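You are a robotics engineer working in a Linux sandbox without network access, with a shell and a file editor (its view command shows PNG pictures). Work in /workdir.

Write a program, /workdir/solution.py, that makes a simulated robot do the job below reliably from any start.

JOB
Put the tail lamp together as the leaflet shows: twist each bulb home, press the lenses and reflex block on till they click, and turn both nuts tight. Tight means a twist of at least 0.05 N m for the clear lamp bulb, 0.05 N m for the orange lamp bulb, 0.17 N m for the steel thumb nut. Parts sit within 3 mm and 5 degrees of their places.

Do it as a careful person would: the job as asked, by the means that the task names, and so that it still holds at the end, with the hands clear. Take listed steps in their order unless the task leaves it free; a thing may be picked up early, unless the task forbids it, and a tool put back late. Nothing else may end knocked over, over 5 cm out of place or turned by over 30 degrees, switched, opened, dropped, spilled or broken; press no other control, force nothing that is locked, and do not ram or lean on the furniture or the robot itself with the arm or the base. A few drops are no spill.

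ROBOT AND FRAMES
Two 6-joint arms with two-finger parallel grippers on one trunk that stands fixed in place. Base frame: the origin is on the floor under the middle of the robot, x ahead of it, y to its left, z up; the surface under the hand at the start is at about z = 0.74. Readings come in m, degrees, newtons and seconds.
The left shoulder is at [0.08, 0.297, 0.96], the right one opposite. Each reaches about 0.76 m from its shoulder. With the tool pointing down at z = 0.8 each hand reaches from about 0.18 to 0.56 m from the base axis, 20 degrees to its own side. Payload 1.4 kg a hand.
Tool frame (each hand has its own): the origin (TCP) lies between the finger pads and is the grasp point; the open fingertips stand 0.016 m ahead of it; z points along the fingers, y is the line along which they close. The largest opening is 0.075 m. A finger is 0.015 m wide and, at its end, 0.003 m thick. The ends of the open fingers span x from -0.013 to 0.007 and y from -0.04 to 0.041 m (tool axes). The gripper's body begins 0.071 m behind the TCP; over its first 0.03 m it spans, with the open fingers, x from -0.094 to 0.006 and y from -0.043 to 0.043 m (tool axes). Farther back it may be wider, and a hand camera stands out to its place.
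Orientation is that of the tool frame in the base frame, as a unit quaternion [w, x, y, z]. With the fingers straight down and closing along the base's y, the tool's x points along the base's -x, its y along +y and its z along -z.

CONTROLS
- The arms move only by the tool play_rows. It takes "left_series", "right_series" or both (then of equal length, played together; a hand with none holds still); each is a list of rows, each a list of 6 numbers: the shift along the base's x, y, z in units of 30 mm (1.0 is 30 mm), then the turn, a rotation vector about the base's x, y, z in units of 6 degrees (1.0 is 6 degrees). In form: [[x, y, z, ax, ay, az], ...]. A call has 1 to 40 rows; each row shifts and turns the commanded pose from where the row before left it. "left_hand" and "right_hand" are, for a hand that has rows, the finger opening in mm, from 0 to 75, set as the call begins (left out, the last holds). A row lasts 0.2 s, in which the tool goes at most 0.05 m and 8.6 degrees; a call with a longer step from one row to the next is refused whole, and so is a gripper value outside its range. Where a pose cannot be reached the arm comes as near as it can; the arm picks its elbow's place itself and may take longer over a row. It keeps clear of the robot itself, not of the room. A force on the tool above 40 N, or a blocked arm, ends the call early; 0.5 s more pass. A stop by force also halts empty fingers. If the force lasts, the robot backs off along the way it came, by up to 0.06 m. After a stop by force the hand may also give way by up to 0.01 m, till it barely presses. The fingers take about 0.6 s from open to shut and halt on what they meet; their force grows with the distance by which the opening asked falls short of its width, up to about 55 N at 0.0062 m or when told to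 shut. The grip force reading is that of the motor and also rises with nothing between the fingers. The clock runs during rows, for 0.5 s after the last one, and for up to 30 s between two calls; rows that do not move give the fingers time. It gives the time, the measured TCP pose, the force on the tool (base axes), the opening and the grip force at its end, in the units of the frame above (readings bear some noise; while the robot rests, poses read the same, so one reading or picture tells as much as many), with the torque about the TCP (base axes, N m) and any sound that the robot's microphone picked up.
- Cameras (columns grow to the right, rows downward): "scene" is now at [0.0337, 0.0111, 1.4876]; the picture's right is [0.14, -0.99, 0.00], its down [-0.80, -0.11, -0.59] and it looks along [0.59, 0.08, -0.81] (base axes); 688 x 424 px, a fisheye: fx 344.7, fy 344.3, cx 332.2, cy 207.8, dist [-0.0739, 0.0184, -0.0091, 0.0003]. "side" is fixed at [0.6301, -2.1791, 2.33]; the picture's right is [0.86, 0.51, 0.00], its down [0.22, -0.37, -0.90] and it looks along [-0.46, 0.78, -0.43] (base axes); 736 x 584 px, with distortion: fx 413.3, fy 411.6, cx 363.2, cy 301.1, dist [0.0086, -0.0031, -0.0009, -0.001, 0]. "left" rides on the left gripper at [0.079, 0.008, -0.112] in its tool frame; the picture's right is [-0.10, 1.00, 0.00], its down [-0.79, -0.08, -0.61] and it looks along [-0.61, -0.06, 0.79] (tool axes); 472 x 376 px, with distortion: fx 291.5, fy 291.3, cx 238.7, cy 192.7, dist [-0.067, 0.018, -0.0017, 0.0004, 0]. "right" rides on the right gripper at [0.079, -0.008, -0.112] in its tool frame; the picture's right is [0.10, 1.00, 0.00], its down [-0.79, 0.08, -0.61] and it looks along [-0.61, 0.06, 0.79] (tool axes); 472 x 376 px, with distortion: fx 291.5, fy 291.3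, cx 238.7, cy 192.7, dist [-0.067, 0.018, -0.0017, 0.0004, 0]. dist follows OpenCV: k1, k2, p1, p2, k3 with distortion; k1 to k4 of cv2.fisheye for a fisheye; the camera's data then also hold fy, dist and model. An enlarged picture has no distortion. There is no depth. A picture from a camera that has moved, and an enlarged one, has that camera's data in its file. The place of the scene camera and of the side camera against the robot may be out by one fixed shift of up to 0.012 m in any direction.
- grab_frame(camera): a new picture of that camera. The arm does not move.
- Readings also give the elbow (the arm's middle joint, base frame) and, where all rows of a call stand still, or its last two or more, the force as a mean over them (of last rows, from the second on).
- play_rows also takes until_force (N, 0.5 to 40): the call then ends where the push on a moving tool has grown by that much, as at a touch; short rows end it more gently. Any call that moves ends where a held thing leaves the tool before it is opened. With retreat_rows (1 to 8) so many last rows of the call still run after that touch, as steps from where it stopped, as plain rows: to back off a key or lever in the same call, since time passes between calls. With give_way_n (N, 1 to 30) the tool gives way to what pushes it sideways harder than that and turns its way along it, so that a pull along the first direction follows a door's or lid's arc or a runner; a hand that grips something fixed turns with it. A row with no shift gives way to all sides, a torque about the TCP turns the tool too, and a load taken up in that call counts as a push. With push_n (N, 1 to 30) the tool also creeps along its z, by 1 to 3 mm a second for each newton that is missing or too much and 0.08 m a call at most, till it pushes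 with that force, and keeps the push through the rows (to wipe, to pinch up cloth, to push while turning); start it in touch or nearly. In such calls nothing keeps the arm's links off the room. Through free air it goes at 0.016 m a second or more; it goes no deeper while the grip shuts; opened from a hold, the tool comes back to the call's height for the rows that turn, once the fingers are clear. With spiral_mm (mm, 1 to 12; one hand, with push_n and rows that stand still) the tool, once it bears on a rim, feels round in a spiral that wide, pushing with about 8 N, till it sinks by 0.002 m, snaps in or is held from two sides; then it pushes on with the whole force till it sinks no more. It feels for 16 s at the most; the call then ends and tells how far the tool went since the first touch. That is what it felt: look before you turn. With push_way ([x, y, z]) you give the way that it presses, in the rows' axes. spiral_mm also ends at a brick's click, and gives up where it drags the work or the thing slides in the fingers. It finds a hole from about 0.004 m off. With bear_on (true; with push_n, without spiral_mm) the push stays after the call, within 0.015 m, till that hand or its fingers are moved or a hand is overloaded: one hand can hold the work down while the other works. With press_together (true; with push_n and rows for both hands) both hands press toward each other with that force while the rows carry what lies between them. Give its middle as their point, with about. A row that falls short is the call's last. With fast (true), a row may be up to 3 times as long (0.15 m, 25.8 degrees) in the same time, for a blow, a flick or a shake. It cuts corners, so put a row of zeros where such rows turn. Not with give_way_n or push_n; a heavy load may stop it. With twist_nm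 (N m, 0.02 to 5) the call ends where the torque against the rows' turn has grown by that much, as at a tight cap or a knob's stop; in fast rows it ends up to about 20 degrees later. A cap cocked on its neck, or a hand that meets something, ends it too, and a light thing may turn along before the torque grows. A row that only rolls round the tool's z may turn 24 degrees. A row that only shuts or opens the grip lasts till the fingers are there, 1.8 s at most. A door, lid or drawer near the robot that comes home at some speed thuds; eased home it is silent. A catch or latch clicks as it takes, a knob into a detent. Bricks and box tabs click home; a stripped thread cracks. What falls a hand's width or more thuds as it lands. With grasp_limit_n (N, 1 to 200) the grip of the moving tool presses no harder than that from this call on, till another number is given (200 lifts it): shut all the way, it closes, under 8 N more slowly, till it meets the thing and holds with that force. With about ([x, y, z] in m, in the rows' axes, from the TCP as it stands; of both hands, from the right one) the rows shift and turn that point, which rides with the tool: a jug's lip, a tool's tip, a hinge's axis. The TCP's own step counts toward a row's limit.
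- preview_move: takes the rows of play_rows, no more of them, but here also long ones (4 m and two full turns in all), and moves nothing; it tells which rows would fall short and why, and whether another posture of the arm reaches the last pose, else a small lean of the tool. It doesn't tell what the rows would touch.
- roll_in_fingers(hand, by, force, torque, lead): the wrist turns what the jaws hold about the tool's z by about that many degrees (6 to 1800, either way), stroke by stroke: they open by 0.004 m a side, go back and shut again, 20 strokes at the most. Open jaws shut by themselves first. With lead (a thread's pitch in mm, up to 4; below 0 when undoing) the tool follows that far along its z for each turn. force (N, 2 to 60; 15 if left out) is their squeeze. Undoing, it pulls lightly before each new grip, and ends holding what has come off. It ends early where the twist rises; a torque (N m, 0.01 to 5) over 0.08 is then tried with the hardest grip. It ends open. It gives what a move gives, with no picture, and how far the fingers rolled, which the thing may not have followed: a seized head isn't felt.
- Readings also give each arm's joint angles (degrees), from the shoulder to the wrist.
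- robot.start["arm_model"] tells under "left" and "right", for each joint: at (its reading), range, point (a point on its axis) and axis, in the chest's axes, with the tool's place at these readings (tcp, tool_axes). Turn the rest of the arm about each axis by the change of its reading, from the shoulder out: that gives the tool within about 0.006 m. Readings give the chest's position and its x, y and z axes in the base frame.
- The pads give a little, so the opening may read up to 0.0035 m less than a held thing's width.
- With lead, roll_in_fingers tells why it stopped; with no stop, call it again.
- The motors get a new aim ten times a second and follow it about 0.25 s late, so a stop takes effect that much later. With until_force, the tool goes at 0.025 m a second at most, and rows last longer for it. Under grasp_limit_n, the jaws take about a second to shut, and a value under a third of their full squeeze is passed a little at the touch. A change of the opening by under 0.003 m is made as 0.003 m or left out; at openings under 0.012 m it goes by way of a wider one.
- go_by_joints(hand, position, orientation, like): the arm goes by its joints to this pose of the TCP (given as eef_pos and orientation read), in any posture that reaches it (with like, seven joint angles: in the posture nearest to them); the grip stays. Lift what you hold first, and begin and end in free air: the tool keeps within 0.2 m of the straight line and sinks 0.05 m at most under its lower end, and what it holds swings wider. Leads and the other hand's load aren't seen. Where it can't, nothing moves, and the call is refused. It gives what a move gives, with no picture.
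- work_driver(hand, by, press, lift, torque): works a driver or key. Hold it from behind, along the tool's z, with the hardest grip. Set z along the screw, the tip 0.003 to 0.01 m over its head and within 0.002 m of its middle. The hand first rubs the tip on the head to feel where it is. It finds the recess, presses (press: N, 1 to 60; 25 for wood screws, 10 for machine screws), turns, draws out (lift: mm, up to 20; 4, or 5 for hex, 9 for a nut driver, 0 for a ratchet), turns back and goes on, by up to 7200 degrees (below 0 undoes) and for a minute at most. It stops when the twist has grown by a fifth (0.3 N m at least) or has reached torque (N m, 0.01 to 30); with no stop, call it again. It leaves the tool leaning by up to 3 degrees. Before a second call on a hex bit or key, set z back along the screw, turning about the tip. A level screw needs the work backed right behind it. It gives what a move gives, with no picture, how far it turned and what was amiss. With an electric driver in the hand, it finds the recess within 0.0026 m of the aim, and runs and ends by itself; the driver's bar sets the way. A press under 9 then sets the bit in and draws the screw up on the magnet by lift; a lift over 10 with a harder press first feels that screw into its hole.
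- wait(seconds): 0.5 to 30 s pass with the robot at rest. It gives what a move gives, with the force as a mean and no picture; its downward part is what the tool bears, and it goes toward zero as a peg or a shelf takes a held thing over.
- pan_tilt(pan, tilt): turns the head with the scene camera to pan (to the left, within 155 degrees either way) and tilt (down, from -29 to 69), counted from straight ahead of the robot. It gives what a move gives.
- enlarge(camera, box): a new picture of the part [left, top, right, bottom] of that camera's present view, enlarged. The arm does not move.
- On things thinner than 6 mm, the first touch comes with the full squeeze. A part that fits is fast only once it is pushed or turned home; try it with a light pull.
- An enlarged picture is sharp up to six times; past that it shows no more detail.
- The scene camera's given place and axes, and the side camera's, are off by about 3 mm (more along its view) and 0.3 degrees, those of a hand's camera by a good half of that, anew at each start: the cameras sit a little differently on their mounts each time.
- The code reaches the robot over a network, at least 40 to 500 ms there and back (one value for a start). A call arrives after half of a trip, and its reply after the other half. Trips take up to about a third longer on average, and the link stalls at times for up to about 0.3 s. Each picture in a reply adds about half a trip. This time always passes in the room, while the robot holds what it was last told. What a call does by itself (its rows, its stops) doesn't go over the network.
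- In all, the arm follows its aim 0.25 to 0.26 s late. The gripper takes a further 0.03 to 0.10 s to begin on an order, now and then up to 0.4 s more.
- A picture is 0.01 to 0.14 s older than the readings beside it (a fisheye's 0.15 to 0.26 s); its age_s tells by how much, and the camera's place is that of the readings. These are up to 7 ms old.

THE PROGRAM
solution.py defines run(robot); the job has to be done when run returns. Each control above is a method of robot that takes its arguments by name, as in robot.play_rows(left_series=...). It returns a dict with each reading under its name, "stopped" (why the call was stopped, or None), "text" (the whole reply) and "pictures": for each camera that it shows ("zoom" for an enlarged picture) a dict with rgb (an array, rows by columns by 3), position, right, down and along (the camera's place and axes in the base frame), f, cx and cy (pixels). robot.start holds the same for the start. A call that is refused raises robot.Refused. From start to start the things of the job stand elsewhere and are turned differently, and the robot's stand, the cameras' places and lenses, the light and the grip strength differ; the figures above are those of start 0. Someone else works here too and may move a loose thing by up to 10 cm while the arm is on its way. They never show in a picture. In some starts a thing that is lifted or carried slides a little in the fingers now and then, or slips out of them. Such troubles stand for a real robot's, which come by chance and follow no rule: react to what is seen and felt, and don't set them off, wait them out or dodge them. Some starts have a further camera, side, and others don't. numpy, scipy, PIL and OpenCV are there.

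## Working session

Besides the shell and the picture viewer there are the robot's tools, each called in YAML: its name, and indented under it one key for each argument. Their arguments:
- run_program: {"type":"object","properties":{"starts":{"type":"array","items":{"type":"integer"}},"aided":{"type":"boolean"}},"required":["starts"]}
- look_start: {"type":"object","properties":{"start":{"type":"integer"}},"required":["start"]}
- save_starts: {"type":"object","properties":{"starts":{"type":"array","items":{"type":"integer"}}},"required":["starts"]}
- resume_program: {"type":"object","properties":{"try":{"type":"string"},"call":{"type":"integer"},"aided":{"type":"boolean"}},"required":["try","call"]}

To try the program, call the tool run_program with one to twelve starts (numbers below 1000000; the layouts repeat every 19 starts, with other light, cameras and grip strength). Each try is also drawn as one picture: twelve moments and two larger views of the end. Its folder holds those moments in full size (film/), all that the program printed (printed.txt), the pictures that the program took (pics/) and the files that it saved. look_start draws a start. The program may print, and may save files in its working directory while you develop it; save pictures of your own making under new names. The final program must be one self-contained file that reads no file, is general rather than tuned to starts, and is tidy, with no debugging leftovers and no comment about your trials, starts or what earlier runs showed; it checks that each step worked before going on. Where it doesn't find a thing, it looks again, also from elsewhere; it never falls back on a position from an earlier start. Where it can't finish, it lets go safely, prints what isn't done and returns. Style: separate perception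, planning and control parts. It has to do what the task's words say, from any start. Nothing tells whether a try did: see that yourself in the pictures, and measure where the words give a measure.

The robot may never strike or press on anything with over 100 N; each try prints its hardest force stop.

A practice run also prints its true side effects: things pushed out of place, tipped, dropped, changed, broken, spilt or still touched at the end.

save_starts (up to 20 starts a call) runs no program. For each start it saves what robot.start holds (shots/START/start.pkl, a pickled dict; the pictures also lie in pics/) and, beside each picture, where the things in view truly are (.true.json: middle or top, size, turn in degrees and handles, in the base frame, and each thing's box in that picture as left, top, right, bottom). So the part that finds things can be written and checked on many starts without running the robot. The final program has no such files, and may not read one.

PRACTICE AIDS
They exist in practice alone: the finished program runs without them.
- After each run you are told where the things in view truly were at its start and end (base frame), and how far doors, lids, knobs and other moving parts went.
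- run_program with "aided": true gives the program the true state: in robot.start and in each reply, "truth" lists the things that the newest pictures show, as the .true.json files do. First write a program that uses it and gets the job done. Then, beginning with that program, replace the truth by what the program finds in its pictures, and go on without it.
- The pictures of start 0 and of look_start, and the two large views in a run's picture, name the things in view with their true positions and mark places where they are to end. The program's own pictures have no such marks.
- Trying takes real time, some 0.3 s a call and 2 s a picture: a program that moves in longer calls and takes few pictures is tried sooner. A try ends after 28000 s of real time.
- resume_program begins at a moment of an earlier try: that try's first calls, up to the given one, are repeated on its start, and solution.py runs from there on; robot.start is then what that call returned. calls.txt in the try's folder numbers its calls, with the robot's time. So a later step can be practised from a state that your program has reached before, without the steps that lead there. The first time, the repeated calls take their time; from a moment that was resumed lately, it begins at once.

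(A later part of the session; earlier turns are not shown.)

```bash
cd /workdir && cat src/d_vision.py src/e_survey.py
```

```text
# =============================================================================
# Perception: pictures, and laying the shapes' edges onto them
# =============================================================================

OPPONENTS = np.array([[1 / 3, 1 / 3, 1 / 3], [0.6, -0.6, 0.0], [0.4, 0.4, -0.8]], np.float32)
PLAIN_EDGE = 0.02       # the contrast at which an edge is as likely as not
EDGE_NOISE = 1.5        # pixels, for each point of an edge


class View:
    """A picture without distortion, and the pose of its camera (axes: right, down, along)."""

    def __init__(self, picture, frame):
        self.rgb, self.frame = picture["rgb"], frame
        self.focal, self.centre = picture["f"], np.array([picture["cx"], picture["cy"]])
        self.size = np.array(self.rgb.shape[1::-1])
        self.smooth = cv2.GaussianBlur(self.rgb.astype(np.float32), (0, 0), 0.7)

    @property
    def eye(self):
        return self.frame[:3, 3]

    def project(self, points):
        local = carry(inverse(self.frame), points)
        depth = np.maximum(local[..., 2], 1e-4)
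        return self.centre + self.focal * local[..., :2] / depth[..., None], depth

    def contains(self, pixels, border=3):
        return np.all((pixels > border) & (pixels < self.size - 1 - border), axis=-1)

    def may_show(self, thing):
        pixel, depth = self.project(thing.middle)
        return depth < thing.shape.radius or self.contains(pixel, -1.5 * self.focal * thing.shape.radius / depth)

    def colours(self, pixels):
        return cv2.remap(self.smooth, pixels.astype(np.float32), None, cv2.INTER_LINEAR,
                         borderMode=cv2.BORDER_REPLICATE)

    def contrast(self, pixels, normals, reach):
        """Edge strength at whole steps from -reach to reach along each normal."""
        lines = pixels[:, None] + np.arange(-reach - 1, reach + 2)[:, None] * normals[:, None]
        along = normals[:, None, ::-1] * [1.3, -1.3]
        colour = (self.colours(lines - along) + self.colours(lines) + self.colours(lines + along)) / 3
        slope = (colour[:, 2:] - colour[:, :-2]) @ OPPONENTS.T / 2
        level = cv2.blur(colour.mean(-1), (15, 1))[:, 1:-1]
        return np.linalg.norm(slope, axis=-1) / (level + 30)


class Outline:
    """The edge points that some things, each carried by a motion, should show in a view."""

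    def __init__(self, view, things, screens=(), motions=None, spacing=3.0):
        self.view, self.things, self.motions = view, things, motions or [np.eye(4)] * len(things)
        placed = [thing.at(motion @ thing.frame) for thing, motion in zip(things, self.motions)]
        rows = [np.zeros((0, 8))]
        for index, thing in enumerate(placed):
            if not view.may_show(thing):
                continue
            points, normals, weights, lengths = thing.shape.contours(carry(inverse(thing.frame), view.eye))
            points, normals = carry(thing.frame, points), normals @ thing.frame[:3, :3].T
            pixels, depth = view.project(points)
            steps = np.cumsum(np.minimum(lengths * view.focal / depth / spacing, 1))
            keep = (np.diff(np.floor(steps), prepend=0) > 0) & view.contains(pixels) & (depth > 0.03)
            row = np.column_stack([points, normals, weights, np.full(len(points), index)])[keep]
            rows.append(row[~thing.hides(view.eye, row[:, :3], -0.8 * MM)])
        rows = np.vstack(rows)
        for index, thing in enumerate([*placed, *screens]):
            rows = rows[~thing.hides(view.eye, rows[:, :3], thing.swell, among=rows[:, 7] != index)]
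        self.points, self.planes, self.weights = rows[:, :3], rows[:, 3:6], rows[:, 6]
        self.owners = rows[:, 7].astype(int)
        flat = self.planes @ view.frame[:3, :2]
        self.normals = flat / np.linalg.norm(flat, axis=1, keepdims=True)
        self.scale = view.focal / view.project(self.points)[1] / np.linalg.norm(flat, axis=1)

    def jacobian(self, pivot):
        """Pixels that each point moves across its edge for a small shift and turn about the pivot."""
        return np.hstack([self.planes, np.cross(self.points - pivot, self.planes)]) * self.scale[:, None]

    def contrast(self, reach, motions=None):
        """Edge strength across each point, with the things carried by other motions if these are given."""
        points = self.points
        if motions:
            steps = np.array([new @ inverse(old) for new, old in zip(motions, self.motions)])[self.owners]
            points = np.einsum("nij,nj->ni", steps[:, :3, :3], points) + steps[:, :3, 3]
        return self.view.contrast(self.view.project(points)[0], self.normals, reach)


def spread(shift, angle, axes=None):
    """Covariance of a pose from the deviations of its shift and turn, along these axes."""
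    basis = np.kron(np.eye(2), np.eye(3) if axes is None else axes)
    return basis @ np.diag(np.r_[np.ones(3) * shift, np.ones(3) * angle] ** 2) @ basis.T


def small_motion(step, pivot):
    return shifted(turned(np.eye(4), step[3:], pivot), step[:3])


def edge_peaks(contrast):
    """How sure an edge is at each inner step of the profiles (0 to 1), and its exact place."""
    before, here, after = contrast[:, :-2], contrast[:, 1:-1], contrast[:, 2:]
    sure = np.where((here >= before) & (here > after), here ** 2 / (here ** 2 + PLAIN_EDGE ** 2), 0)
    reach = here.shape[1] // 2
    fraction = 0.5 * (after - before) / np.maximum(2 * here - before - after, 1e-6)
    return sure, np.arange(-reach, reach + 1) + np.clip(fraction, -0.5, 0.5)


class Leeway:
    """How some things may lie otherwise than thought: the covariance of their common motion about a pivot.

    A fit leaves the motion that it found in state, in deviations of that covariance."""

    def __init__(self, things, pivot, covariance):
        values, vectors = np.linalg.eigh(covariance)
        free = values > 1e-12
        self.things, self.pivot = things, np.array(pivot)
        self.root = vectors[:, free] * np.sqrt(values[free])
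        self.state = np.zeros(free.sum())

    @property
    def motion(self):
        return small_motion(self.root @ self.state, self.pivot)

    @property
    def surprise(self):
        return np.linalg.norm(self.state)

    def jacobian(self, outline):
        moved = np.array([thing in self.things for thing in outline.things])
        return outline.jacobian(self.pivot) * moved[outline.owners, None]

    def apply(self):
        for thing in self.things:
            thing.frame = self.motion @ thing.frame


def sliding(things, shift, angle):
    """Leeway of things that stay level."""
    return Leeway(things, things[0].middle, spread([shift, shift, 0], [0, 0, angle]))


@dataclass
class Fit:
    information: np.ndarray     # what the picture tells about the motion of the first leeway
    matched: dict               # for each thing, the weight of the edge points found
    expected: dict              # and of those looked for

    def sought(self, things=None):
        return sum(self.expected.get(thing, 0) for thing in things or self.expected)

    def support(self, things=None):
        return sum(self.matched.get(thing, 0) for thing in things or self.expected) / (self.sought(things) + 2)


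def coarse_step(outline, leeway):
    """The best of many motions within a leeway."""
    moves, count = leeway.jacobian(outline) @ leeway.root, len(leeway.state)
    some = np.flatnonzero(moves.any(1))
    if len(some) < 8:
        return np.zeros(count)
    some = some[::len(some) // 300 + 1]
    moves, weights = moves[some].astype(np.float32), outline.weights[some] / outline.weights[some].sum()
    reach = int(np.clip(3 * np.percentile(np.linalg.norm(moves, axis=1), 80) + 3, 5, 70))
    sure = edge_peaks(outline.contrast(reach + 1)[some])[0] ** 2
    sizes, modes = np.linalg.eigh(moves.T @ (moves * weights[:, None]))
    sizes = np.sqrt(np.maximum(sizes, 1e-6))
    random = np.random.default_rng(0)
    best, width, starts = np.zeros((1, count)), 1.3 * sizes.max(), np.arange(len(moves)) * sure.shape[1]
    while True:
        blur = max(width / 4, 1.0)
        kernel = np.exp(-0.5 * (np.arange(-int(3 * blur), int(3 * blur) + 1) / blur) ** 2)
        padded = np.pad(sure, ((0, 0), (len(kernel) // 2,) * 2))
        soft = np.max([padded[:, i:i + sure.shape[1]] * k for i, k in enumerate(kernel)], axis=0)
        soft[:, [0, -1]] = 0
        noise = random.normal(size=(250 * count, count)) * np.minimum(width / sizes, 1.3 if len(best) == 1 else 0.5)
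        tries = np.vstack([best, best[random.integers(len(best), size=len(noise))] + noise @ modes.T])
        columns = np.clip(tries.astype(np.float32) @ moves.T + reach + 0.5, 0, 2 * reach).astype(np.int32)
        score = soft.ravel()[columns + starts] @ weights - 0.004 * np.sum(tries ** 2, 1)
        best = tries[np.argsort(-score)[:25]]
        if width < 2:
            return best[0]
        width /= 2


def align(view, things, screens, leeways, searches=1):
    """Uses the leeways to lay the things' edges onto those in the view; screens only hide.

    The first few leeways are searched widely, one after the other; the rest only follow near edges."""
    def motions():
        found = [(leeway.things, leeway.motion) for leeway in leeways]
        return [functools.reduce(np.matmul, [motion for moved, motion in found if thing in moved], np.eye(4))
                for thing in things]

    outline = Outline(view, things, screens, motions())
    for leeway in leeways[:searches]:
        leeway.state = leeway.state + coarse_step(outline, leeway)
        outline = Outline(view, things, screens, motions())
    if len(outline.points) < 8:
        return Fit(np.zeros((6, 6)), {}, {})
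    moves = np.hstack([leeway.jacobian(outline) @ leeway.root for leeway in leeways])
    ends = np.cumsum([len(leeway.state) for leeway in leeways])
    rows = np.arange(len(moves))
    for width in (3.0, 2.2, 1.6, 1.2, 0.9, 0.9, 0.9):
        contrast = outline.contrast(8, motions())
        sure, places = edge_peaks(contrast)
        choice = (sure * np.sqrt(contrast[:, 1:-1]) * np.exp(-0.5 * (places / (1.3 * width)) ** 2)).argmax(1)
        sure, offsets = sure[rows, choice], places[rows, choice]
        state, change = np.concatenate([leeway.state for leeway in leeways]), np.zeros(ends[-1])
        for _ in range(3):
            trust = outline.weights * sure * np.exp(-0.5 * ((offsets - moves @ change) / width) ** 2) / EDGE_NOISE ** 2
            change = np.linalg.solve(moves.T @ (moves * trust[:, None]) + np.eye(ends[-1]),
                                     moves.T @ (trust * offsets) - state)
        for leeway, part in zip(leeways, np.split(state + change, ends[:-1])):
            leeway.state = part

    first, others = (part * np.sqrt(trust)[:, None] for part in (leeways[0].jacobian(outline), moves[:, ends[0]:]))
    shared = others.T @ first
    information = first.T @ first - shared.T @ np.linalg.solve(others.T @ others + np.eye(len(shared)), shared)
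    found = outline.weights * np.minimum(sure / 0.4, 1) ** 2 * (np.abs(offsets - moves @ change) < 1.3)
    return Fit(information, *(dict(zip(things, np.bincount(outline.owners, weights, len(things))))
                              for weights in (found, outline.weights)))
# =============================================================================
# Perception: finding things on the table
# =============================================================================

# Kind and colour of all there is to find, the plainest first.
INVENTORY = ([("plate", "grey"), ("rim", "grey"), ("lens", "red"), ("lens", "red"), ("lens", "orange"),
              ("block", "red"), ("lens", "clear")] + [("reflector", "grey")] * 4
             + [("rack", "wood"), ("bulb", "orange")] + [("bulb", "clear")] * 3 + [("nut", "grey")] * 2)

# How each kind can lie: its tilt about its y axis, and the headings to try, in degrees.
LIES = {"plate": [(0, range(0, 360, 3))], "rim": [(0, range(0, 360, 3))], "rack": [(0, range(0, 180, 4))],
        "lens": [(0, range(0, 90, 6))], "block": [(0, range(0, 180, 8))],
        "reflector": [(0, [0])], "bulb": [(80, range(0, 360, 12))], "nut": [(0, [0])]}

SURE = 0.52      # the score from which on a thing counts as seen


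def ramp(values, low, high):
    return np.clip((values - low) / (high - low), 0, 1)


def disc(radius):
    return cv2.getStructuringElement(cv2.MORPH_ELLIPSE, (2 * int(radius) + 1,) * 2)


class Chart(View):
    """Pictures from one eye, joined into a view straight down on which a pixel is a millimetre of table."""

    DIRECTIONS = 8

    def __init__(self, views, low, high):
        eye, axes = views[0].eye, np.array([-EY, -EX, -EZ]).T
        size = tuple(np.round(np.subtract(high, low) / MM).astype(int)[::-1])
        focal, centre = (eye[2] - TABLE) / MM, ((high - eye[:2]) / MM)[::-1]
        total = np.zeros((*size[::-1], 4), np.float32)
        for view in views:
            to_chart, to_view = (np.array([[f, 0, c[0]], [0, f, c[1]], [0, 0, 1]])
                                 for f, c in ((focal, centre), (view.focal, view.centre)))
            weight = np.outer(*(ramp(np.minimum(np.arange(n), np.arange(n)[::-1]), 0, 40) for n in view.size[::-1]))
            weight = weight * (view.focal / focal) ** 4
            total += cv2.warpPerspective(np.dstack([view.rgb * weight[..., None], weight]).astype(np.float32),
                                         to_chart @ axes.T @ view.frame[:3, :3] @ np.linalg.inv(to_view), size)
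        super().__init__({"rgb": total[..., :3] / (total[..., 3:] + 1e-12), "f": focal, "cx": centre[0],
                          "cy": centre[1]}, pose(eye, axes))
        self.tints = self._tints()

    def _tints(self):
        """How well each pixel has each colour, judged against the table's own."""
        logs = np.log(cv2.GaussianBlur(self.rgb, (0, 0), 1.2) + 6)
        red, blue, light = logs[..., 0] - logs[..., 1], logs[..., 2] - logs[..., 1], logs[..., 1]
        tan = ((red - blue > 0.12) & (red > -0.06) & (red < 0.25) & (light > np.log(80)))[::5, ::5]
        red, blue, light = (layer - (np.median(layer[::5, ::5][tan]) if tan.any() else 0)
                            for layer in (red, blue, light))
        grey = ramp(blue - red, 0.05, 0.14) * (red < 0.03) * (light > -2.6)
        return {"table": (np.abs(red) < 0.05) & (np.abs(blue) < 0.07) & (light > -0.9), "grey": grey,
                "clear": grey * ramp(light, -0.8, -0.5), "pale": grey * (light > -0.25),
                "red": ramp(red, 0.2, 0.4) * (blue > -0.22 * red),
                "orange": ramp(red, 0.2, 0.33) * (blue < -0.22 * red),
                "brass": ramp(-blue, 0.15, 0.4) * ramp(red + 0.3 * blue, 0.1, 0.0) * ramp(red, 0.4, 0.3),
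                "wood": ramp(red - blue, 0.08, 0.18) * ramp(red - blue, 0.9, 0.6) * (blue < -0.03)}

    def on_table(self, pixels, height=0.0):
        """The places at some height over the table that these pixels show."""
        scale = (self.eye[2] - TABLE - height) / self.focal
        return self.eye[:2] + (self.centre - pixels)[..., ::-1] * scale

    def silhouette(self, things):
        mask = np.zeros(self.size[::-1], np.uint8)
        for thing in things:
            for solid in thing.shape.solids:
                pixels = self.project(carry(thing.frame, solid.corners))[0]
                cv2.fillConvexPoly(mask, cv2.convexHull(pixels.clip(-9999, 9999).round().astype(np.int32)), 1)
        return mask

    def region(self, outline):
        """Mask of an outline on the table."""
        pixels = self.project(np.column_stack([outline, np.full(len(outline), TABLE)]))[0]
        return cv2.fillPoly(np.zeros(self.size[::-1], np.uint8), [pixels.round().astype(np.int32)], 1)

    def _largest_outline(self, mask):
        outlines = cv2.findContours(mask, cv2.RETR_EXTERNAL, cv2.CHAIN_APPROX_SIMPLE)[0]
        return self.on_table(cv2.convexHull(max(outlines, key=cv2.contourArea))[:, 0]) if outlines else None

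    def table_outline(self):
        return self._largest_outline(cv2.morphologyEx(self.tints["table"].astype(np.uint8), cv2.MORPH_OPEN, disc(4)))

    def leaflet_outline(self, table):
        """The part of the table that the leaflet covers: a pale patch wider than any part."""
        pale = self.region(table) & (self.tints["pale"] > 0.5)
        pale = cv2.morphologyEx(cv2.morphologyEx(pale, cv2.MORPH_CLOSE, disc(3)), cv2.MORPH_OPEN, disc(4))
        covered = self.region(table) & ~cv2.morphologyEx(self.tints["table"].astype(np.uint8), cv2.MORPH_OPEN, disc(3))
        core = cv2.distanceTransform(covered, cv2.DIST_L2, 3) > 55
        near = cv2.distanceTransform((~(core & (pale > 0))).astype(np.uint8), cv2.DIST_L2, 3) < 85
        return self._largest_outline(pale & near)

    def edges(self):
        """For each direction of the normal, how sure an edge is at or next to each pixel."""
        mixed = self.smooth @ OPPONENTS.T
        level = cv2.blur(mixed[..., 0], (15, 15)) + 30
        across, down = (cv2.Sobel(mixed, cv2.CV_32F, *order, scale=1 / 8) for order in ((1, 0), (0, 1)))
        xx, xy, yy = (np.einsum("ijk,ijk->ij", a, b) for a, b in ((across, across), (across, down), (down, down)))
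        strength = np.hypot(xx - yy, 2 * xy) + 1e-9
        sure = strength / (strength + (1.5 * PLAIN_EDGE * level) ** 2)
        angles = np.arange(self.DIRECTIONS, dtype=np.float32) * 2 * np.pi / self.DIRECTIONS
        layers = (sure * ramp(((xx - yy) * np.cos(a) + 2 * xy * np.sin(a)) / strength, 0.4, 0.85) for a in angles)
        return [cv2.GaussianBlur(cv2.dilate(layer, disc(1)), (0, 0), 1.0) for layer in layers]


class Finder:
    """Looks for things in a chart, on the table and outside of what the known things cover."""

    BORDER = 300

    def __init__(self, chart, table, leaflet, known):
        self.chart, self.known = chart, list(known)
        self.area = chart.region(table) > (0 if leaflet is None else cv2.dilate(chart.region(leaflet), disc(3)))

    def edges(self):
        return [np.pad(layer, self.BORDER) for layer in self.chart.edges]

    def find(self, kind, colour, hints=()):
        """The likeliest such thing and how sure it is (0 to 1); hints are further poses to try."""
        thing = Thing(kind, SHAPES[kind], np.eye(4), colour=colour)
        free = self.area & (cv2.dilate(self.chart.silhouette(self.known), disc(2)) == 0)
        tints = {name: np.pad(self.chart.tints[name] * free, self.BORDER) for name in {colour, "brass"}}
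        guesses = [self._match(thing.at(frame), tints, reach)
                   for frame, reach in self._proposals(thing, self.chart.tints[colour] * free)]
        frames = [frame for _, frame in sorted(guesses, key=lambda guess: -guess[0])[:5]]
        found = [(other, self.confirm([other])) for other in map(thing.at, [*frames, *hints])]
        return max(found, key=lambda pair: pair[1], default=(thing, 0.0))

    def _proposals(self, thing, tint):
        """Poses near the blobs of the right colour and size, and how many pixels to search around each."""
        small = cv2.resize(tint.astype(np.float32), None, fx=0.25, fy=0.25, interpolation=cv2.INTER_AREA)
        length, width = np.ptp(thing.shape.corners, axis=0)[:2] / MM / 4
        for tilt, headings in LIES[thing.kind]:
            turns = [turn(EZ * angle * DEG) @ turn(EY * tilt * DEG) for angle in headings]
            height = carry(resting(thing.shape, turns[0]), thing.shape.middle)[2] - TABLE
            if length > 3 * width:
                peaks = [(*self._peaks(small, self._stencil(thing.shape, rotation), 1)[0], rotation)
                         for rotation in turns]
                peaks = sorted(peaks, key=lambda peak: -peak[0])[:10]
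            else:
                stencil = np.pad(disc(np.sqrt(length * width) / 2), 4)
                peaks = [(*peak, rotation) for peak in self._peaks(small, stencil, 5) for rotation in turns]
            for score, pixel, rotation in peaks:
                if score > 0.12:
                    yield resting(thing.shape, rotation, self.chart.on_table(pixel * 4 + 1.5, height)), \
                        int(14 + height / MM)

    @staticmethod
    def _stencil(shape, rotation):
        half = int(shape.radius / MM / 4) + 4
        stencil = np.zeros((2 * half + 1,) * 2, np.uint8)
        for solid in shape.solids:
            pixels = half - ((solid.corners - shape.middle) @ rotation.T)[:, 1::-1] / MM / 4
            cv2.fillConvexPoly(stencil, cv2.convexHull(pixels.round().astype(np.int32)), 1)
        return stencil

    @staticmethod
    def _peaks(tint, stencil, count):
        """Where a colour best fills a stencil and leaves its surroundings free."""
        around = cv2.dilate(stencil, disc(4)) - cv2.dilate(stencil, disc(1))
        scores = cv2.filter2D(tint, -1, stencil / stencil.sum() - 0.8 * around / around.sum(),
                              borderType=cv2.BORDER_CONSTANT)
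        peaks = []
        for _ in range(count):
            _, score, _, pixel = cv2.minMaxLoc(scores)
            peaks.append((score, np.array(pixel)))
            cv2.circle(scores, pixel, len(stencil) // 2 - 1, -1, -1)
        return peaks

    def _colour_spots(self, thing):
        """Pixels within a thing's picture, by the colour that they should have."""
        spots = {}
        for index, solid in enumerate(thing.shape.solids):
            corners = solid.corners[::len(solid.corners) // 12 + 1]
            points = np.vstack([solid.middle + share * (corners - solid.middle) for share in (0.4, 0.8)])
            name = "brass" if (thing.kind, index) == ("bulb", 0) else thing.colour
            spots.setdefault(name, []).extend(self.chart.project(carry(thing.frame, points))[0])
        return spots

    def _gather(self, layers, pixels, weights, reach):
        """The weighted mean of these layers at these pixels, for each common shift within reach."""
        total = np.zeros((2 * reach + 1,) * 2, np.float32)
        corners = (np.round(pixels).astype(int) + self.BORDER - reach).clip(0, self.chart.size + self.BORDER)
        for layer, (u, v), weight in zip(layers, corners.tolist(), weights):
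            total += layer[v:v + 2 * reach + 1, u:u + 2 * reach + 1] * weight
        return total / max(sum(weights), 1)

    def _match(self, thing, tints, reach):
        """The best score of a thing shifted within reach, and its pose there."""
        outline = Outline(self.chart, [thing], spacing=max(thing.shape.radius / MM / 12, 4))
        ways = np.round(np.arctan2(*outline.normals.T[::-1]) / np.pi * Chart.DIRECTIONS).astype(int)
        score = self._gather([self.edges[way % Chart.DIRECTIONS] for way in ways],
                             self.chart.project(outline.points)[0], outline.weights.tolist(), reach)
        score += 0.4 * np.mean([self._gather(itertools.repeat(tints[name]), pixels, [1] * len(pixels), reach)
                                for name, pixels in self._colour_spots(thing).items()], axis=0)
        _, best, _, step = cv2.minMaxLoc(score)
        place = self.chart.on_table(self.chart.project(thing.middle)[0] + step - reach, thing.middle[2] - TABLE)
        return best, shifted(thing.frame, np.r_[place - thing.middle[:2], 0])

    def confirm(self, group):
        """Fits a group of things closely, and tells how sure it is that they are there."""
        first = group[0]
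        ray = np.r_[unit(first.middle - self.chart.eye), 0, 0, 0]
        nearer = Leeway(group, first.middle, np.outer(ray, ray) * (10 * MM) ** 2)
        doubt = max(first.doubt, 2 * MM)
        slide = sliding(group, doubt, 2 * doubt / first.shape.radius)
        fit = align(self.chart, group, [thing for thing in self.known if thing not in group], [slide, nearer])
        if fit.support() > SURE:
            slide.apply()
        return fit.support() * (min(self.colour_share(first) / 0.45, 1) if len(group) == 1 else 1)

    def colour_share(self, thing):
        """How much of a thing's picture has the right colour and belongs to no like-coloured known thing."""
        taken = self.chart.silhouette([other for other in self.known if other is not thing
                                       and (other.kind != "rack" or thing.kind != "bulb")])
        shares = []
        for name, pixels in self._colour_spots(thing).items():
            u, v = np.clip(np.round(pixels).astype(int), 0, self.chart.size - 1).T
            shares.append(np.mean(self.chart.tints[name][v, u] * (self.area[v, u] > taken[v, u])))
        return min(shares)
```

```bash
cd /workdir && cat src/f_bench.py src/g_plan.py
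```

```text
# =============================================================================
# Planning: what is where, and what goes where
# =============================================================================


@dataclass(frozen=True)
class Levels:
    """Heights of a part's foot on its way into a seat."""
    mouths: tuple       # where it can catch
    release: float      # where the hand lets go
    rest: float         # where it then lies
    home: float         # where it is once it is fast

    @staticmethod
    def of(mouths, release, rest, home):
        return Levels(tuple(mouth * MM for mouth in mouths), release * MM, rest * MM, home * MM)


LEVELS = {"reflector": Levels.of([SOCKET_TOP], *[REFLECTOR_FOOT] * 3),
          "bulb": Levels.of([SOCKET_TOP], BULB_FOOT, BULB_FOOT, BULB_FOOT - 2),
          "lens": Levels.of([REFLECTOR_FOOT + 22.6, BOSS_TOP], PLATE_TOP + 1.2, PLATE_TOP + 1.2, PLATE_TOP),
          "block": Levels.of([BOSS_TOP], PLATE_TOP + 1.2, PLATE_TOP + 1.2, PLATE_TOP),
          "rim": Levels.of([PLATE_TOP + 57.7], PLATE_TOP + 29, PLATE_TOP, PLATE_TOP),
          "nut": Levels.of([STUD_TOP], STUD_TOP - 7, STUD_TOP - 7, PLATE_TOP + RIM_TOP + 0.5)}


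@dataclass(eq=False)
class Seat:
    """A part's place on the plate or in the rack."""
    name: str
    kind: str
    colour: str
    x: float
    levels: Levels
    base: str = "plate"
    thing: Thing = None
    fast: bool = False


def lamp_steps():
    """The leaflet's steps in their order; the seats of one step may be filled in any order."""
    def seats(kind, places):
        return [Seat(f"{name} {kind}", kind, colour, x * MM, LEVELS[kind]) for name, x, colour in places]

    def bays(*colours):
        return [place for place in zip(("STOP", "TURN", "BACK", "TAIL"), BAYS, colours) if place[2]]

    return [seats("reflector", bays(*["grey"] * 4)),
            seats("bulb", bays(None, "orange", None, None)),
            seats("bulb", bays("clear", None, "clear", "clear")),
            seats("lens", bays("red", "orange", "clear", "red")),
            seats("block", [("reflex", BLOCK_BAY, "red")]),
            seats("rim", [("lamp", 0, "grey")]),
            seats("nut", zip(("left", "right"), STUDS, ["grey"] * 2))]


def rack_seats():
    levels = Levels.of([RACK_TOP], *[RACK_FLOOR] * 3)
    return [Seat("rack's hole", "bulb", "any", x * MM, levels, "rack") for x in RACK_HOLES]


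class Bench:
    """All that is known about the table and the things on it."""

    def __init__(self):
        self.things = []
        self.table = self.leaflet = None        # outlines on the table's plane
        self.steps = lamp_steps()

    @property
    def seats(self):
        return [seat for step in self.steps for seat in step]

    def first(self, kind):
        return next((thing for thing in self.things if thing.kind == kind), None)

    @property
    def plate(self):
        return self.first("plate")

    @property
    def fitted(self):
        return [seat.thing for seat in self.seats if seat.thing]

    @property
    def lamp(self):
        return [self.plate] + self.fitted if self.plate else []

    @property
    def loose(self):
        return [thing for thing in self.things if thing not in self.lamp]

    @property
    def groups(self):
        """The things, gathered into those that move together."""
        return [self.lamp] * bool(self.plate) + [[thing] for thing in self.loose]

    def missing(self):
        wanted = list(INVENTORY)
        for thing in self.things:
            wanted.remove((thing.kind, thing.colour))
        return wanted

    def place_of(self, seat, height=None):
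        """The pose of a part in a seat, by default at the height at which it is let go."""
        return self.first(seat.base).frame @ pose((seat.x, 0, seat.levels.release if height is None else height))

    def free_holes(self):
        return [seat for seat in rack_seats() if self.first("rack")
                and all(np.linalg.norm(thing.position - self.place_of(seat)[:3, 3]) > 12 * MM for thing in self.things)]

    def forget(self, thing):
        self.things.remove(thing)
        for seat in self.seats:
            if seat.thing is thing:
                seat.thing, seat.fast = None, False


class Terrain:
    """How high things stand on each square millimetre, drawn with several margins around them."""

    LOW, SIZE = np.array([-0.45, -1.0]), np.array([1550, 2000])
    MARGINS = (0, 2, 4, 7, 11)
    CHEST = [(-0.2, -0.36), (0.15, -0.36), (0.15, 0.36), (-0.2, 0.36)]

    def __init__(self, bench, without=()):
        blocks = [(205, np.array(self.CHEST))] + ([] if bench.leaflet is None else [(240, bench.leaflet)])
        for thing in bench.things:
            if thing not in without:
                bodies = [carry(thing.frame, solid.corners) for solid in thing.shape.solids]
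                blocks += [((corners[:, 2].max() - TABLE) / MM, corners[:, :2]) for corners in bodies]
        self.heights = np.zeros((len(self.MARGINS), *self.SIZE), np.uint8)
        for top, corners in sorted(blocks, key=lambda block: block[0]):
            outline = cv2.convexHull(np.round((corners - self.LOW)[:, ::-1] / MM * 16).astype(np.int32))
            for layer, margin in zip(self.heights, self.MARGINS):
                cv2.fillConvexPoly(layer, outline, round(top + margin), shift=4)
                if margin:
                    cv2.polylines(layer, [outline], True, round(top + margin), 2 * margin, shift=4)

    def headroom(self, points, levels):
        """How far each point lies above the things, with the margin of its level."""
        cells = np.clip(((points[..., :2] - self.LOW) / MM + 0.5).astype(np.int32), 0, self.SIZE - 1)
        return points[..., 2] - TABLE - self.heights[levels, cells[..., 0], cells[..., 1]] * MM

    def crowding(self, tools, opening, mirror):
        """For each pose of the hand: 0 where it has plenty of room, up to infinity where it touches."""
        skin, levels = hand_skin(opening, mirror)
        points = skin @ tools[:, :3, :3].transpose(0, 2, 1) + tools[:, None, :3, 3]
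        cost = np.where((points[..., 2] < TABLE + (1 + 2.5 * levels) * MM).any(1), np.inf, 0.0)
        for extra, price in enumerate((np.inf, 1.5, 0.7)):
            cost[(self.headroom(points, levels + extra) < 0).any(1)] += price
        return cost


@functools.cache
def skin_of(shape, *spacings):
    """Points on each solid of a shape; the last spacing holds for all further solids."""
    return [solid.surface(spacings[min(index, len(spacings) - 1)] * MM) for index, solid in enumerate(shape.solids)]


def hand_skin(opening, mirror):
    """Points on the hand in tool axes, and the level of margin that each needs."""
    groups = [(points + EY * side * opening / 2, int(index > 1)) for side in (-1, 1)
              for index, points in enumerate(skin_of(FINGERS[side], 4, 5, 9, 14))]
    groups += [(points, 2) for points in skin_of(PALM, 22, 40) + skin_of(BOOMS[mirror], 12, 9)]
    return (np.vstack([points for points, _ in groups]),
            np.concatenate([np.full(len(points), level) for points, level in groups]))
# =============================================================================
# Planning: grasps, the way of a part to its seat, and the arm's paths
# =============================================================================

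WIDEST = 0.075
GAPS = ((15 * MM, 0.0), (8 * MM, 0.8))      # how much wider than a part the fingers open, and the cost of that
HOP_COST = 3.0


@dataclass(eq=False)
class Grasp:
    """A way to hold a part: the tool's poses in the part's frame, all alike by the part's symmetry."""
    tools: np.ndarray
    width: float
    cost: float = 0.0
    seats: bool = True      # whether the part can be seated while so held


def leaning(point, bearing, lean, pad=(0, 0, 0)):
    """The tool, leant from the vertical towards a bearing, with a spot of its pads at a point."""
    return pose(point, turn(EZ * bearing) @ turn(-EY * lean) @ DOWN) @ pose(np.negative(pad))


def fingertips_at(point, bearing, lean):
    """The tool with its lowest corner as high as a point and the end of its pads right above that."""
    lowest = max(9 * np.cos(lean) + x * np.sin(lean) for x in (-3, 7.5)) * MM
    return leaning(np.add(point, EZ * lowest), bearing, lean, PAD)


@functools.cache
def grasps_of(kind):
    def around(tool, cants=(0,)):
        return np.vstack([spins(kind) @ turned(tool, np.cross(tool[:3, 1], EZ) * cant * DEG) for cant in cants])

    leans = np.arange(-20, 51, 5) * DEG
    if kind == "bulb":
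        return [Grasp(around(leaning(EZ * GLASS_MIDDLE * MM, 0, lean, PAD)), 25 * MM, seats=abs(lean) < 1)
                for lean in np.r_[-130:-50:10, -50:51:5, 60:131:10] * DEG]
    if kind == "reflector":
        return [Grasp(around(leaning(EZ * 18 * MM, 0, lean, PAD)), 49.5 * MM) for lean in leans]
    if kind == "nut":
        return [Grasp(around(fingertips_at(EZ * 3 * MM, 0, lean)), 21 * MM) for lean in leans]
    if kind == "lens":
        return [Grasp(around(fingertips_at(EZ * 44 * MM, 0, lean)), 57.6 * MM) for lean in leans]
    if kind == "block":
        return [Grasp(around(fingertips_at(EZ * 11 * MM, bearing * DEG, lean), (0, -4, 4)), width * MM)
                for bearing, width in ((0, 57.6), (90, 23.6)) for lean in leans]
    return [Grasp(around(fingertips_at(np.array([x, -side * back, 2]) * MM, side * 90 * DEG, lean)),
                  width * MM, back / 25, seats=x > 150)
            for x, width in ((161.3, 42.9), (-162.3, 40.9)) for side in (-1, 1) for back in (0, 18) for lean in leans]


def reach_cost(arm, tools, least_room=1 * DEG):
    """How awkward each pose is for an arm that comes down to it from above; infinite out of reach."""
    raised = tools.copy()
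    raised[..., 2, 3] += 0.07
    joints, room = arm.solve(tools)
    room = np.minimum(room, arm.solve(raised)[1])
    slant = np.arccos(np.clip(-tools[..., 2, 2], -1, 1))
    cost = (3 * np.exp(-np.maximum(room, 0) / (4 * DEG)) + (slant / (45 * DEG)) ** 2
            + 0.3 * (joints[..., 5] / (90 * DEG)) ** 2)
    return np.where(room > least_room, cost, np.inf)


def free_places(bench, terrain, thing):
    """Poses on bare table in which a part could be put down on its way."""
    tilt = LIES[thing.kind][0][0]
    headings = {"bulb": range(0, 360, 15), "lens": range(0, 90, 15), "block": range(0, 180, 20),
                "rim": range(0, 360, 15)}.get(thing.kind, [0])
    spots = np.array(list(itertools.product(np.arange(0.24, 0.68, 0.04), np.arange(-0.7, 0.7, 0.04), [0])))
    edges = ConvexHull(bench.table).equations
    skin = np.vstack(skin_of(thing.shape, 14))
    places = []
    for angle in headings:
        frame = resting(thing.shape, turn(EZ * angle * DEG) @ turn(EY * tilt * DEG))
        points = spots[:, None] + carry(frame, skin) * [1, 1, 0] + EZ * (TABLE + MM / 2)
        free = (terrain.headroom(points, -1) > 0).all(1)
        free[free] = (points[free][..., :2] @ edges[:, :2].T + edges[:, 2] < -0.03).all((1, 2))
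        places += [shifted(frame, spot) for spot in spots[free]]
    return places


@dataclass
class Hop:
    """One pick and one placement: into a seat, or (with no seat) onto the table."""
    cost: float
    thing: Thing
    arm: "Arm"
    grasp: Grasp
    take: np.ndarray        # the tool in the part's frame as it is picked up
    opening: float
    seat: Seat
    place: np.ndarray
    leave: np.ndarray       # the tool in the frame of the place


class Router:
    """Finds the cheapest chain of hops that brings a part into one of some seats.

    A stop is a place of the part, a hold is an arm with a grasp. Room for the hand is looked
    at only for the stops that a cheapest chain would use."""

    def __init__(self, bench, arms, thing, seats, shunned=()):
        self.thing, self.terrain = thing, Terrain(bench, [thing])
        self.holds = [(arm, grasp) for arm in arms for grasp in grasps_of(thing.kind)]
        rack = bench.free_holes() if thing.kind == "bulb" else []
        table = free_places(bench, self.terrain, thing)
        self.seats = [None, *seats, *rack] + [None] * len(table)
        self.places = np.array([thing.frame] + [bench.place_of(seat) for seat in (*seats, *rack)] + table)
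        self.goals = 1 + np.arange(len(seats))
        self.costs = np.stack([self._reach(arm, grasp) for arm, grasp in self.holds], axis=1)
        self.costs[1:1 + len(seats) + len(rack), [not grasp.seats for _, grasp in self.holds]] = np.inf
        self.shunned, self.details = shunned, {}

    def _reach(self, arm, grasp):
        rows = np.einsum("pi,tij->ptj", self.places[:, 2, :3], grasp.tools[:, :3, :3])
        stops, ways = np.nonzero((np.abs(rows[..., 1]) < 0.2) & (rows[..., 2] < -0.6))
        costs = np.full(rows.shape[:2], np.inf)
        costs[stops, ways] = reach_cost(arm, self.places[stops] @ grasp.tools[ways])
        return costs.min(1) + grasp.cost

    def _examine(self, stop):
        """Replaces the hopeful costs at a stop by the true ones."""
        self.details[stop] = {}
        for index in np.flatnonzero(np.isfinite(self.costs[stop])):
            arm, grasp = self.holds[index]
            tools = self.places[stop] @ grasp.tools
            reach = reach_cost(arm, tools) + grasp.cost + 8 * np.abs(tools[:, 2, 1])
            for tool in self.shunned:
                reach += 2 * (np.abs(tools - tool).max((1, 2)) < 0.25)
            ways = np.flatnonzero(np.isfinite(reach) & (np.abs(tools[:, 2, 1]) < 0.2))
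            options = [(np.inf, 0, 0)]
            for gap, price in ((3 * MM, 0.0),) if stop in self.goals else GAPS:
                opening = min(grasp.width + gap, WIDEST)
                costs = reach[ways] + price + self.terrain.crowding(tools[ways], opening, arm.mirror)
                options += zip(costs, ways, itertools.repeat(opening))
            self.costs[stop, index], *self.details[stop][index] = min(options)

    def _cheapest_chain(self):
        """Cost, stops and first hold of the cheapest chain by the costs known so far."""
        remaining = np.full(len(self.places), np.inf)
        remaining[self.goals] = 0
        for _ in range(4):
            leaving = self.costs + remaining[:, None]
            taking = self.costs + leaving.min(0) + HOP_COST
            remaining = np.minimum(remaining, taking.min(1))
        stops = [0]
        while stops[-1] not in self.goals and np.isfinite(remaining[0]):
            stops.append(leaving[:, taking[stops[-1]].argmin()].argmin())
        return remaining[0], stops, taking[0].argmin()

    def first_hop(self, limit=np.inf):
        """The first hop of the cheapest chain, or None if none costs less than the limit."""
        while True:
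            cost, self.chain, index = self._cheapest_chain()
            if cost >= limit:
                return None
            fresh = [stop for stop in self.chain if stop not in self.details]
            if not fresh:
                break
            for stop in fresh:
                self._examine(stop)
        stop, (arm, grasp) = self.chain[1], self.holds[index]
        (take, opening), (leave, _) = self.details[0][index], self.details[stop][index]
        return Hop(cost, self.thing, arm, grasp, grasp.tools[take], opening,
                   self.seats[stop], self.places[stop], grasp.tools[leave])


def plan_hop(bench, arms, seats, shunned=()):
    """The next hop for whichever loose part is most easily brought into one of these seats."""
    best = None
    for thing in bench.loose:
        fitting = [seat for seat in seats if (seat.kind, seat.colour) == (thing.kind, thing.colour)]
        if fitting:
            best = Router(bench, arms, thing, fitting, shunned).first_hop(best.cost if best else np.inf) or best
    return best


def plan_leave(bench, arm, places):
    """How best to leave the held part at one of some places: the part's pose there and the opening, or None."""
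    terrain, options = Terrain(bench, [arm.held]), []
    frames = (np.reshape(places, (-1, 1, 4, 4)) @ spins(arm.held.kind)).reshape(-1, 4, 4)
    tools = frames @ inverse(arm.grip)
    reach = (reach_cost(arm, tools, 0.0) + 8 * np.abs(tools[:, 2, 1])
             + 5 * np.linalg.norm(tools[:, :3, 3] - arm.tool[:3, 3], axis=1))
    best = np.argsort(reach)[:min(np.isfinite(reach).sum(), 150)]
    if not len(best):
        return None
    tools[:, 2, 3] += 2 * MM
    for gap, price in (*GAPS, (5 * MM, 1.6), (3.2 * MM, 2.4)):
        opening = min(arm.opening + gap, WIDEST)
        costs = reach[best] + price + np.minimum(terrain.crowding(tools[best], opening, arm.mirror), 20 + gap / MM)
        options.append((costs.min(), frames[best[costs.argmin()]], opening))
    return min(options, key=lambda option: option[0])[1:]


def plan_path(bench, arm, goal, opening):
    """Poses that lead the hand up, over everything and down to a goal, no higher than need be."""
    terrain, start = Terrain(bench, [arm.held]), arm.tool
    skin = hand_skin(opening, arm.mirror)[0]
    if arm.held:
        skin = np.vstack([skin, carry(arm.grip, np.vstack(skin_of(arm.held.shape, 14)))])
    for height in min(start[2, 3], goal[2, 3]) + np.arange(0, 0.2, 0.012):
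        first, last = (arm.nearest_joints(shifted(end, EZ * max(height - end[2, 3], 0))) for end in (start, goal))
        rows = int(np.linalg.norm((last - first) / (np.array([4, 4, 6, 8, 8, 8]) * DEG))) + 1
        tools = np.array([arm.forward(joints) for joints in np.linspace(first, last, 4 * rows + 1)])
        points = skin @ tools[:, :3, :3].transpose(0, 2, 1) + tools[:, None, :3, 3]
        if terrain.headroom(points, -1).min() > 6 * MM and points[..., 2].min() > TABLE + 20 * MM:
            return [*straight(start, tools[0], 15 * MM), *tools[::4], *straight(tools[-1], goal, 12 * MM)]
    return None


@dataclass
class Stroke:
    """A clockwise turn of the hand about an upright axis, from one bearing to a lower one."""
    cost: float
    arm: "Arm"
    opening: float
    lean: float
    start: float
    end: float


def twisting_tool(thing, bearing, lean):
    if thing.kind == "bulb":
        return leaning(thing.position + EZ * GLASS_MIDDLE * MM, bearing, lean, PAD)
    return fingertips_at(thing.position + EZ * 3 * MM, bearing, lean)


def plan_stroke(bench, arms, thing, opening, wanted):
    """The best stroke for twisting a seated part; it need not be longer than wanted."""
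    terrain, step = Terrain(bench, [thing]), 4 * DEG
    bearings, strokes = np.arange(-np.pi, np.pi, step), []
    for arm, lean in itertools.product(arms, np.arange(0, 46, 5) * DEG):
        tools = np.array([twisting_tool(thing, bearing, lean) for bearing in bearings])
        reach = reach_cost(arm, tools)
        tools[:, 2, 3] += 3 * MM
        costs = reach + terrain.crowding(tools, opening, arm.mirror)
        for count in range(6, int(wanted / step) + 2):
            worst = ndimage.maximum_filter1d(costs, count, mode="constant", cval=np.inf, origin=-(count // 2))
            first = worst.argmin()
            cost = worst[first] + 3 * wanted / ((count - 1) * step) + abs(lean - 14 * DEG)
            strokes.append(Stroke(cost, arm, opening, lean, bearings[first] + (count - 1) * step, bearings[first]))
    return min((stroke for stroke in strokes if np.isfinite(stroke.cost)), key=lambda s: s.cost, default=None)


def plan_press(bench, arms, thing, point):
    """The arm and pose for pressing down on a point of a part with shut fingers."""
    terrain, options = Terrain(bench, [thing]), []
    tools = np.array([leaning(point, bearing * DEG, lean * DEG, FINGERTIP)
                      for bearing in range(-120, 121, 10) for lean in range(5, 46, 5)])
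    for arm in arms:
        lever = np.linalg.norm((tools[:, :3, :3] @ [0.044, 0, 0.25])[:, :2], axis=1)
        costs = reach_cost(arm, tools) + terrain.crowding(tools, 0.0, arm.mirror) + 20 * lever
        options.append((costs.min(), arm, tools[costs.argmin()]))
    cost, arm, tool = min(options, key=lambda option: option[0])
    return (arm, tool) if np.isfinite(cost) else None
```

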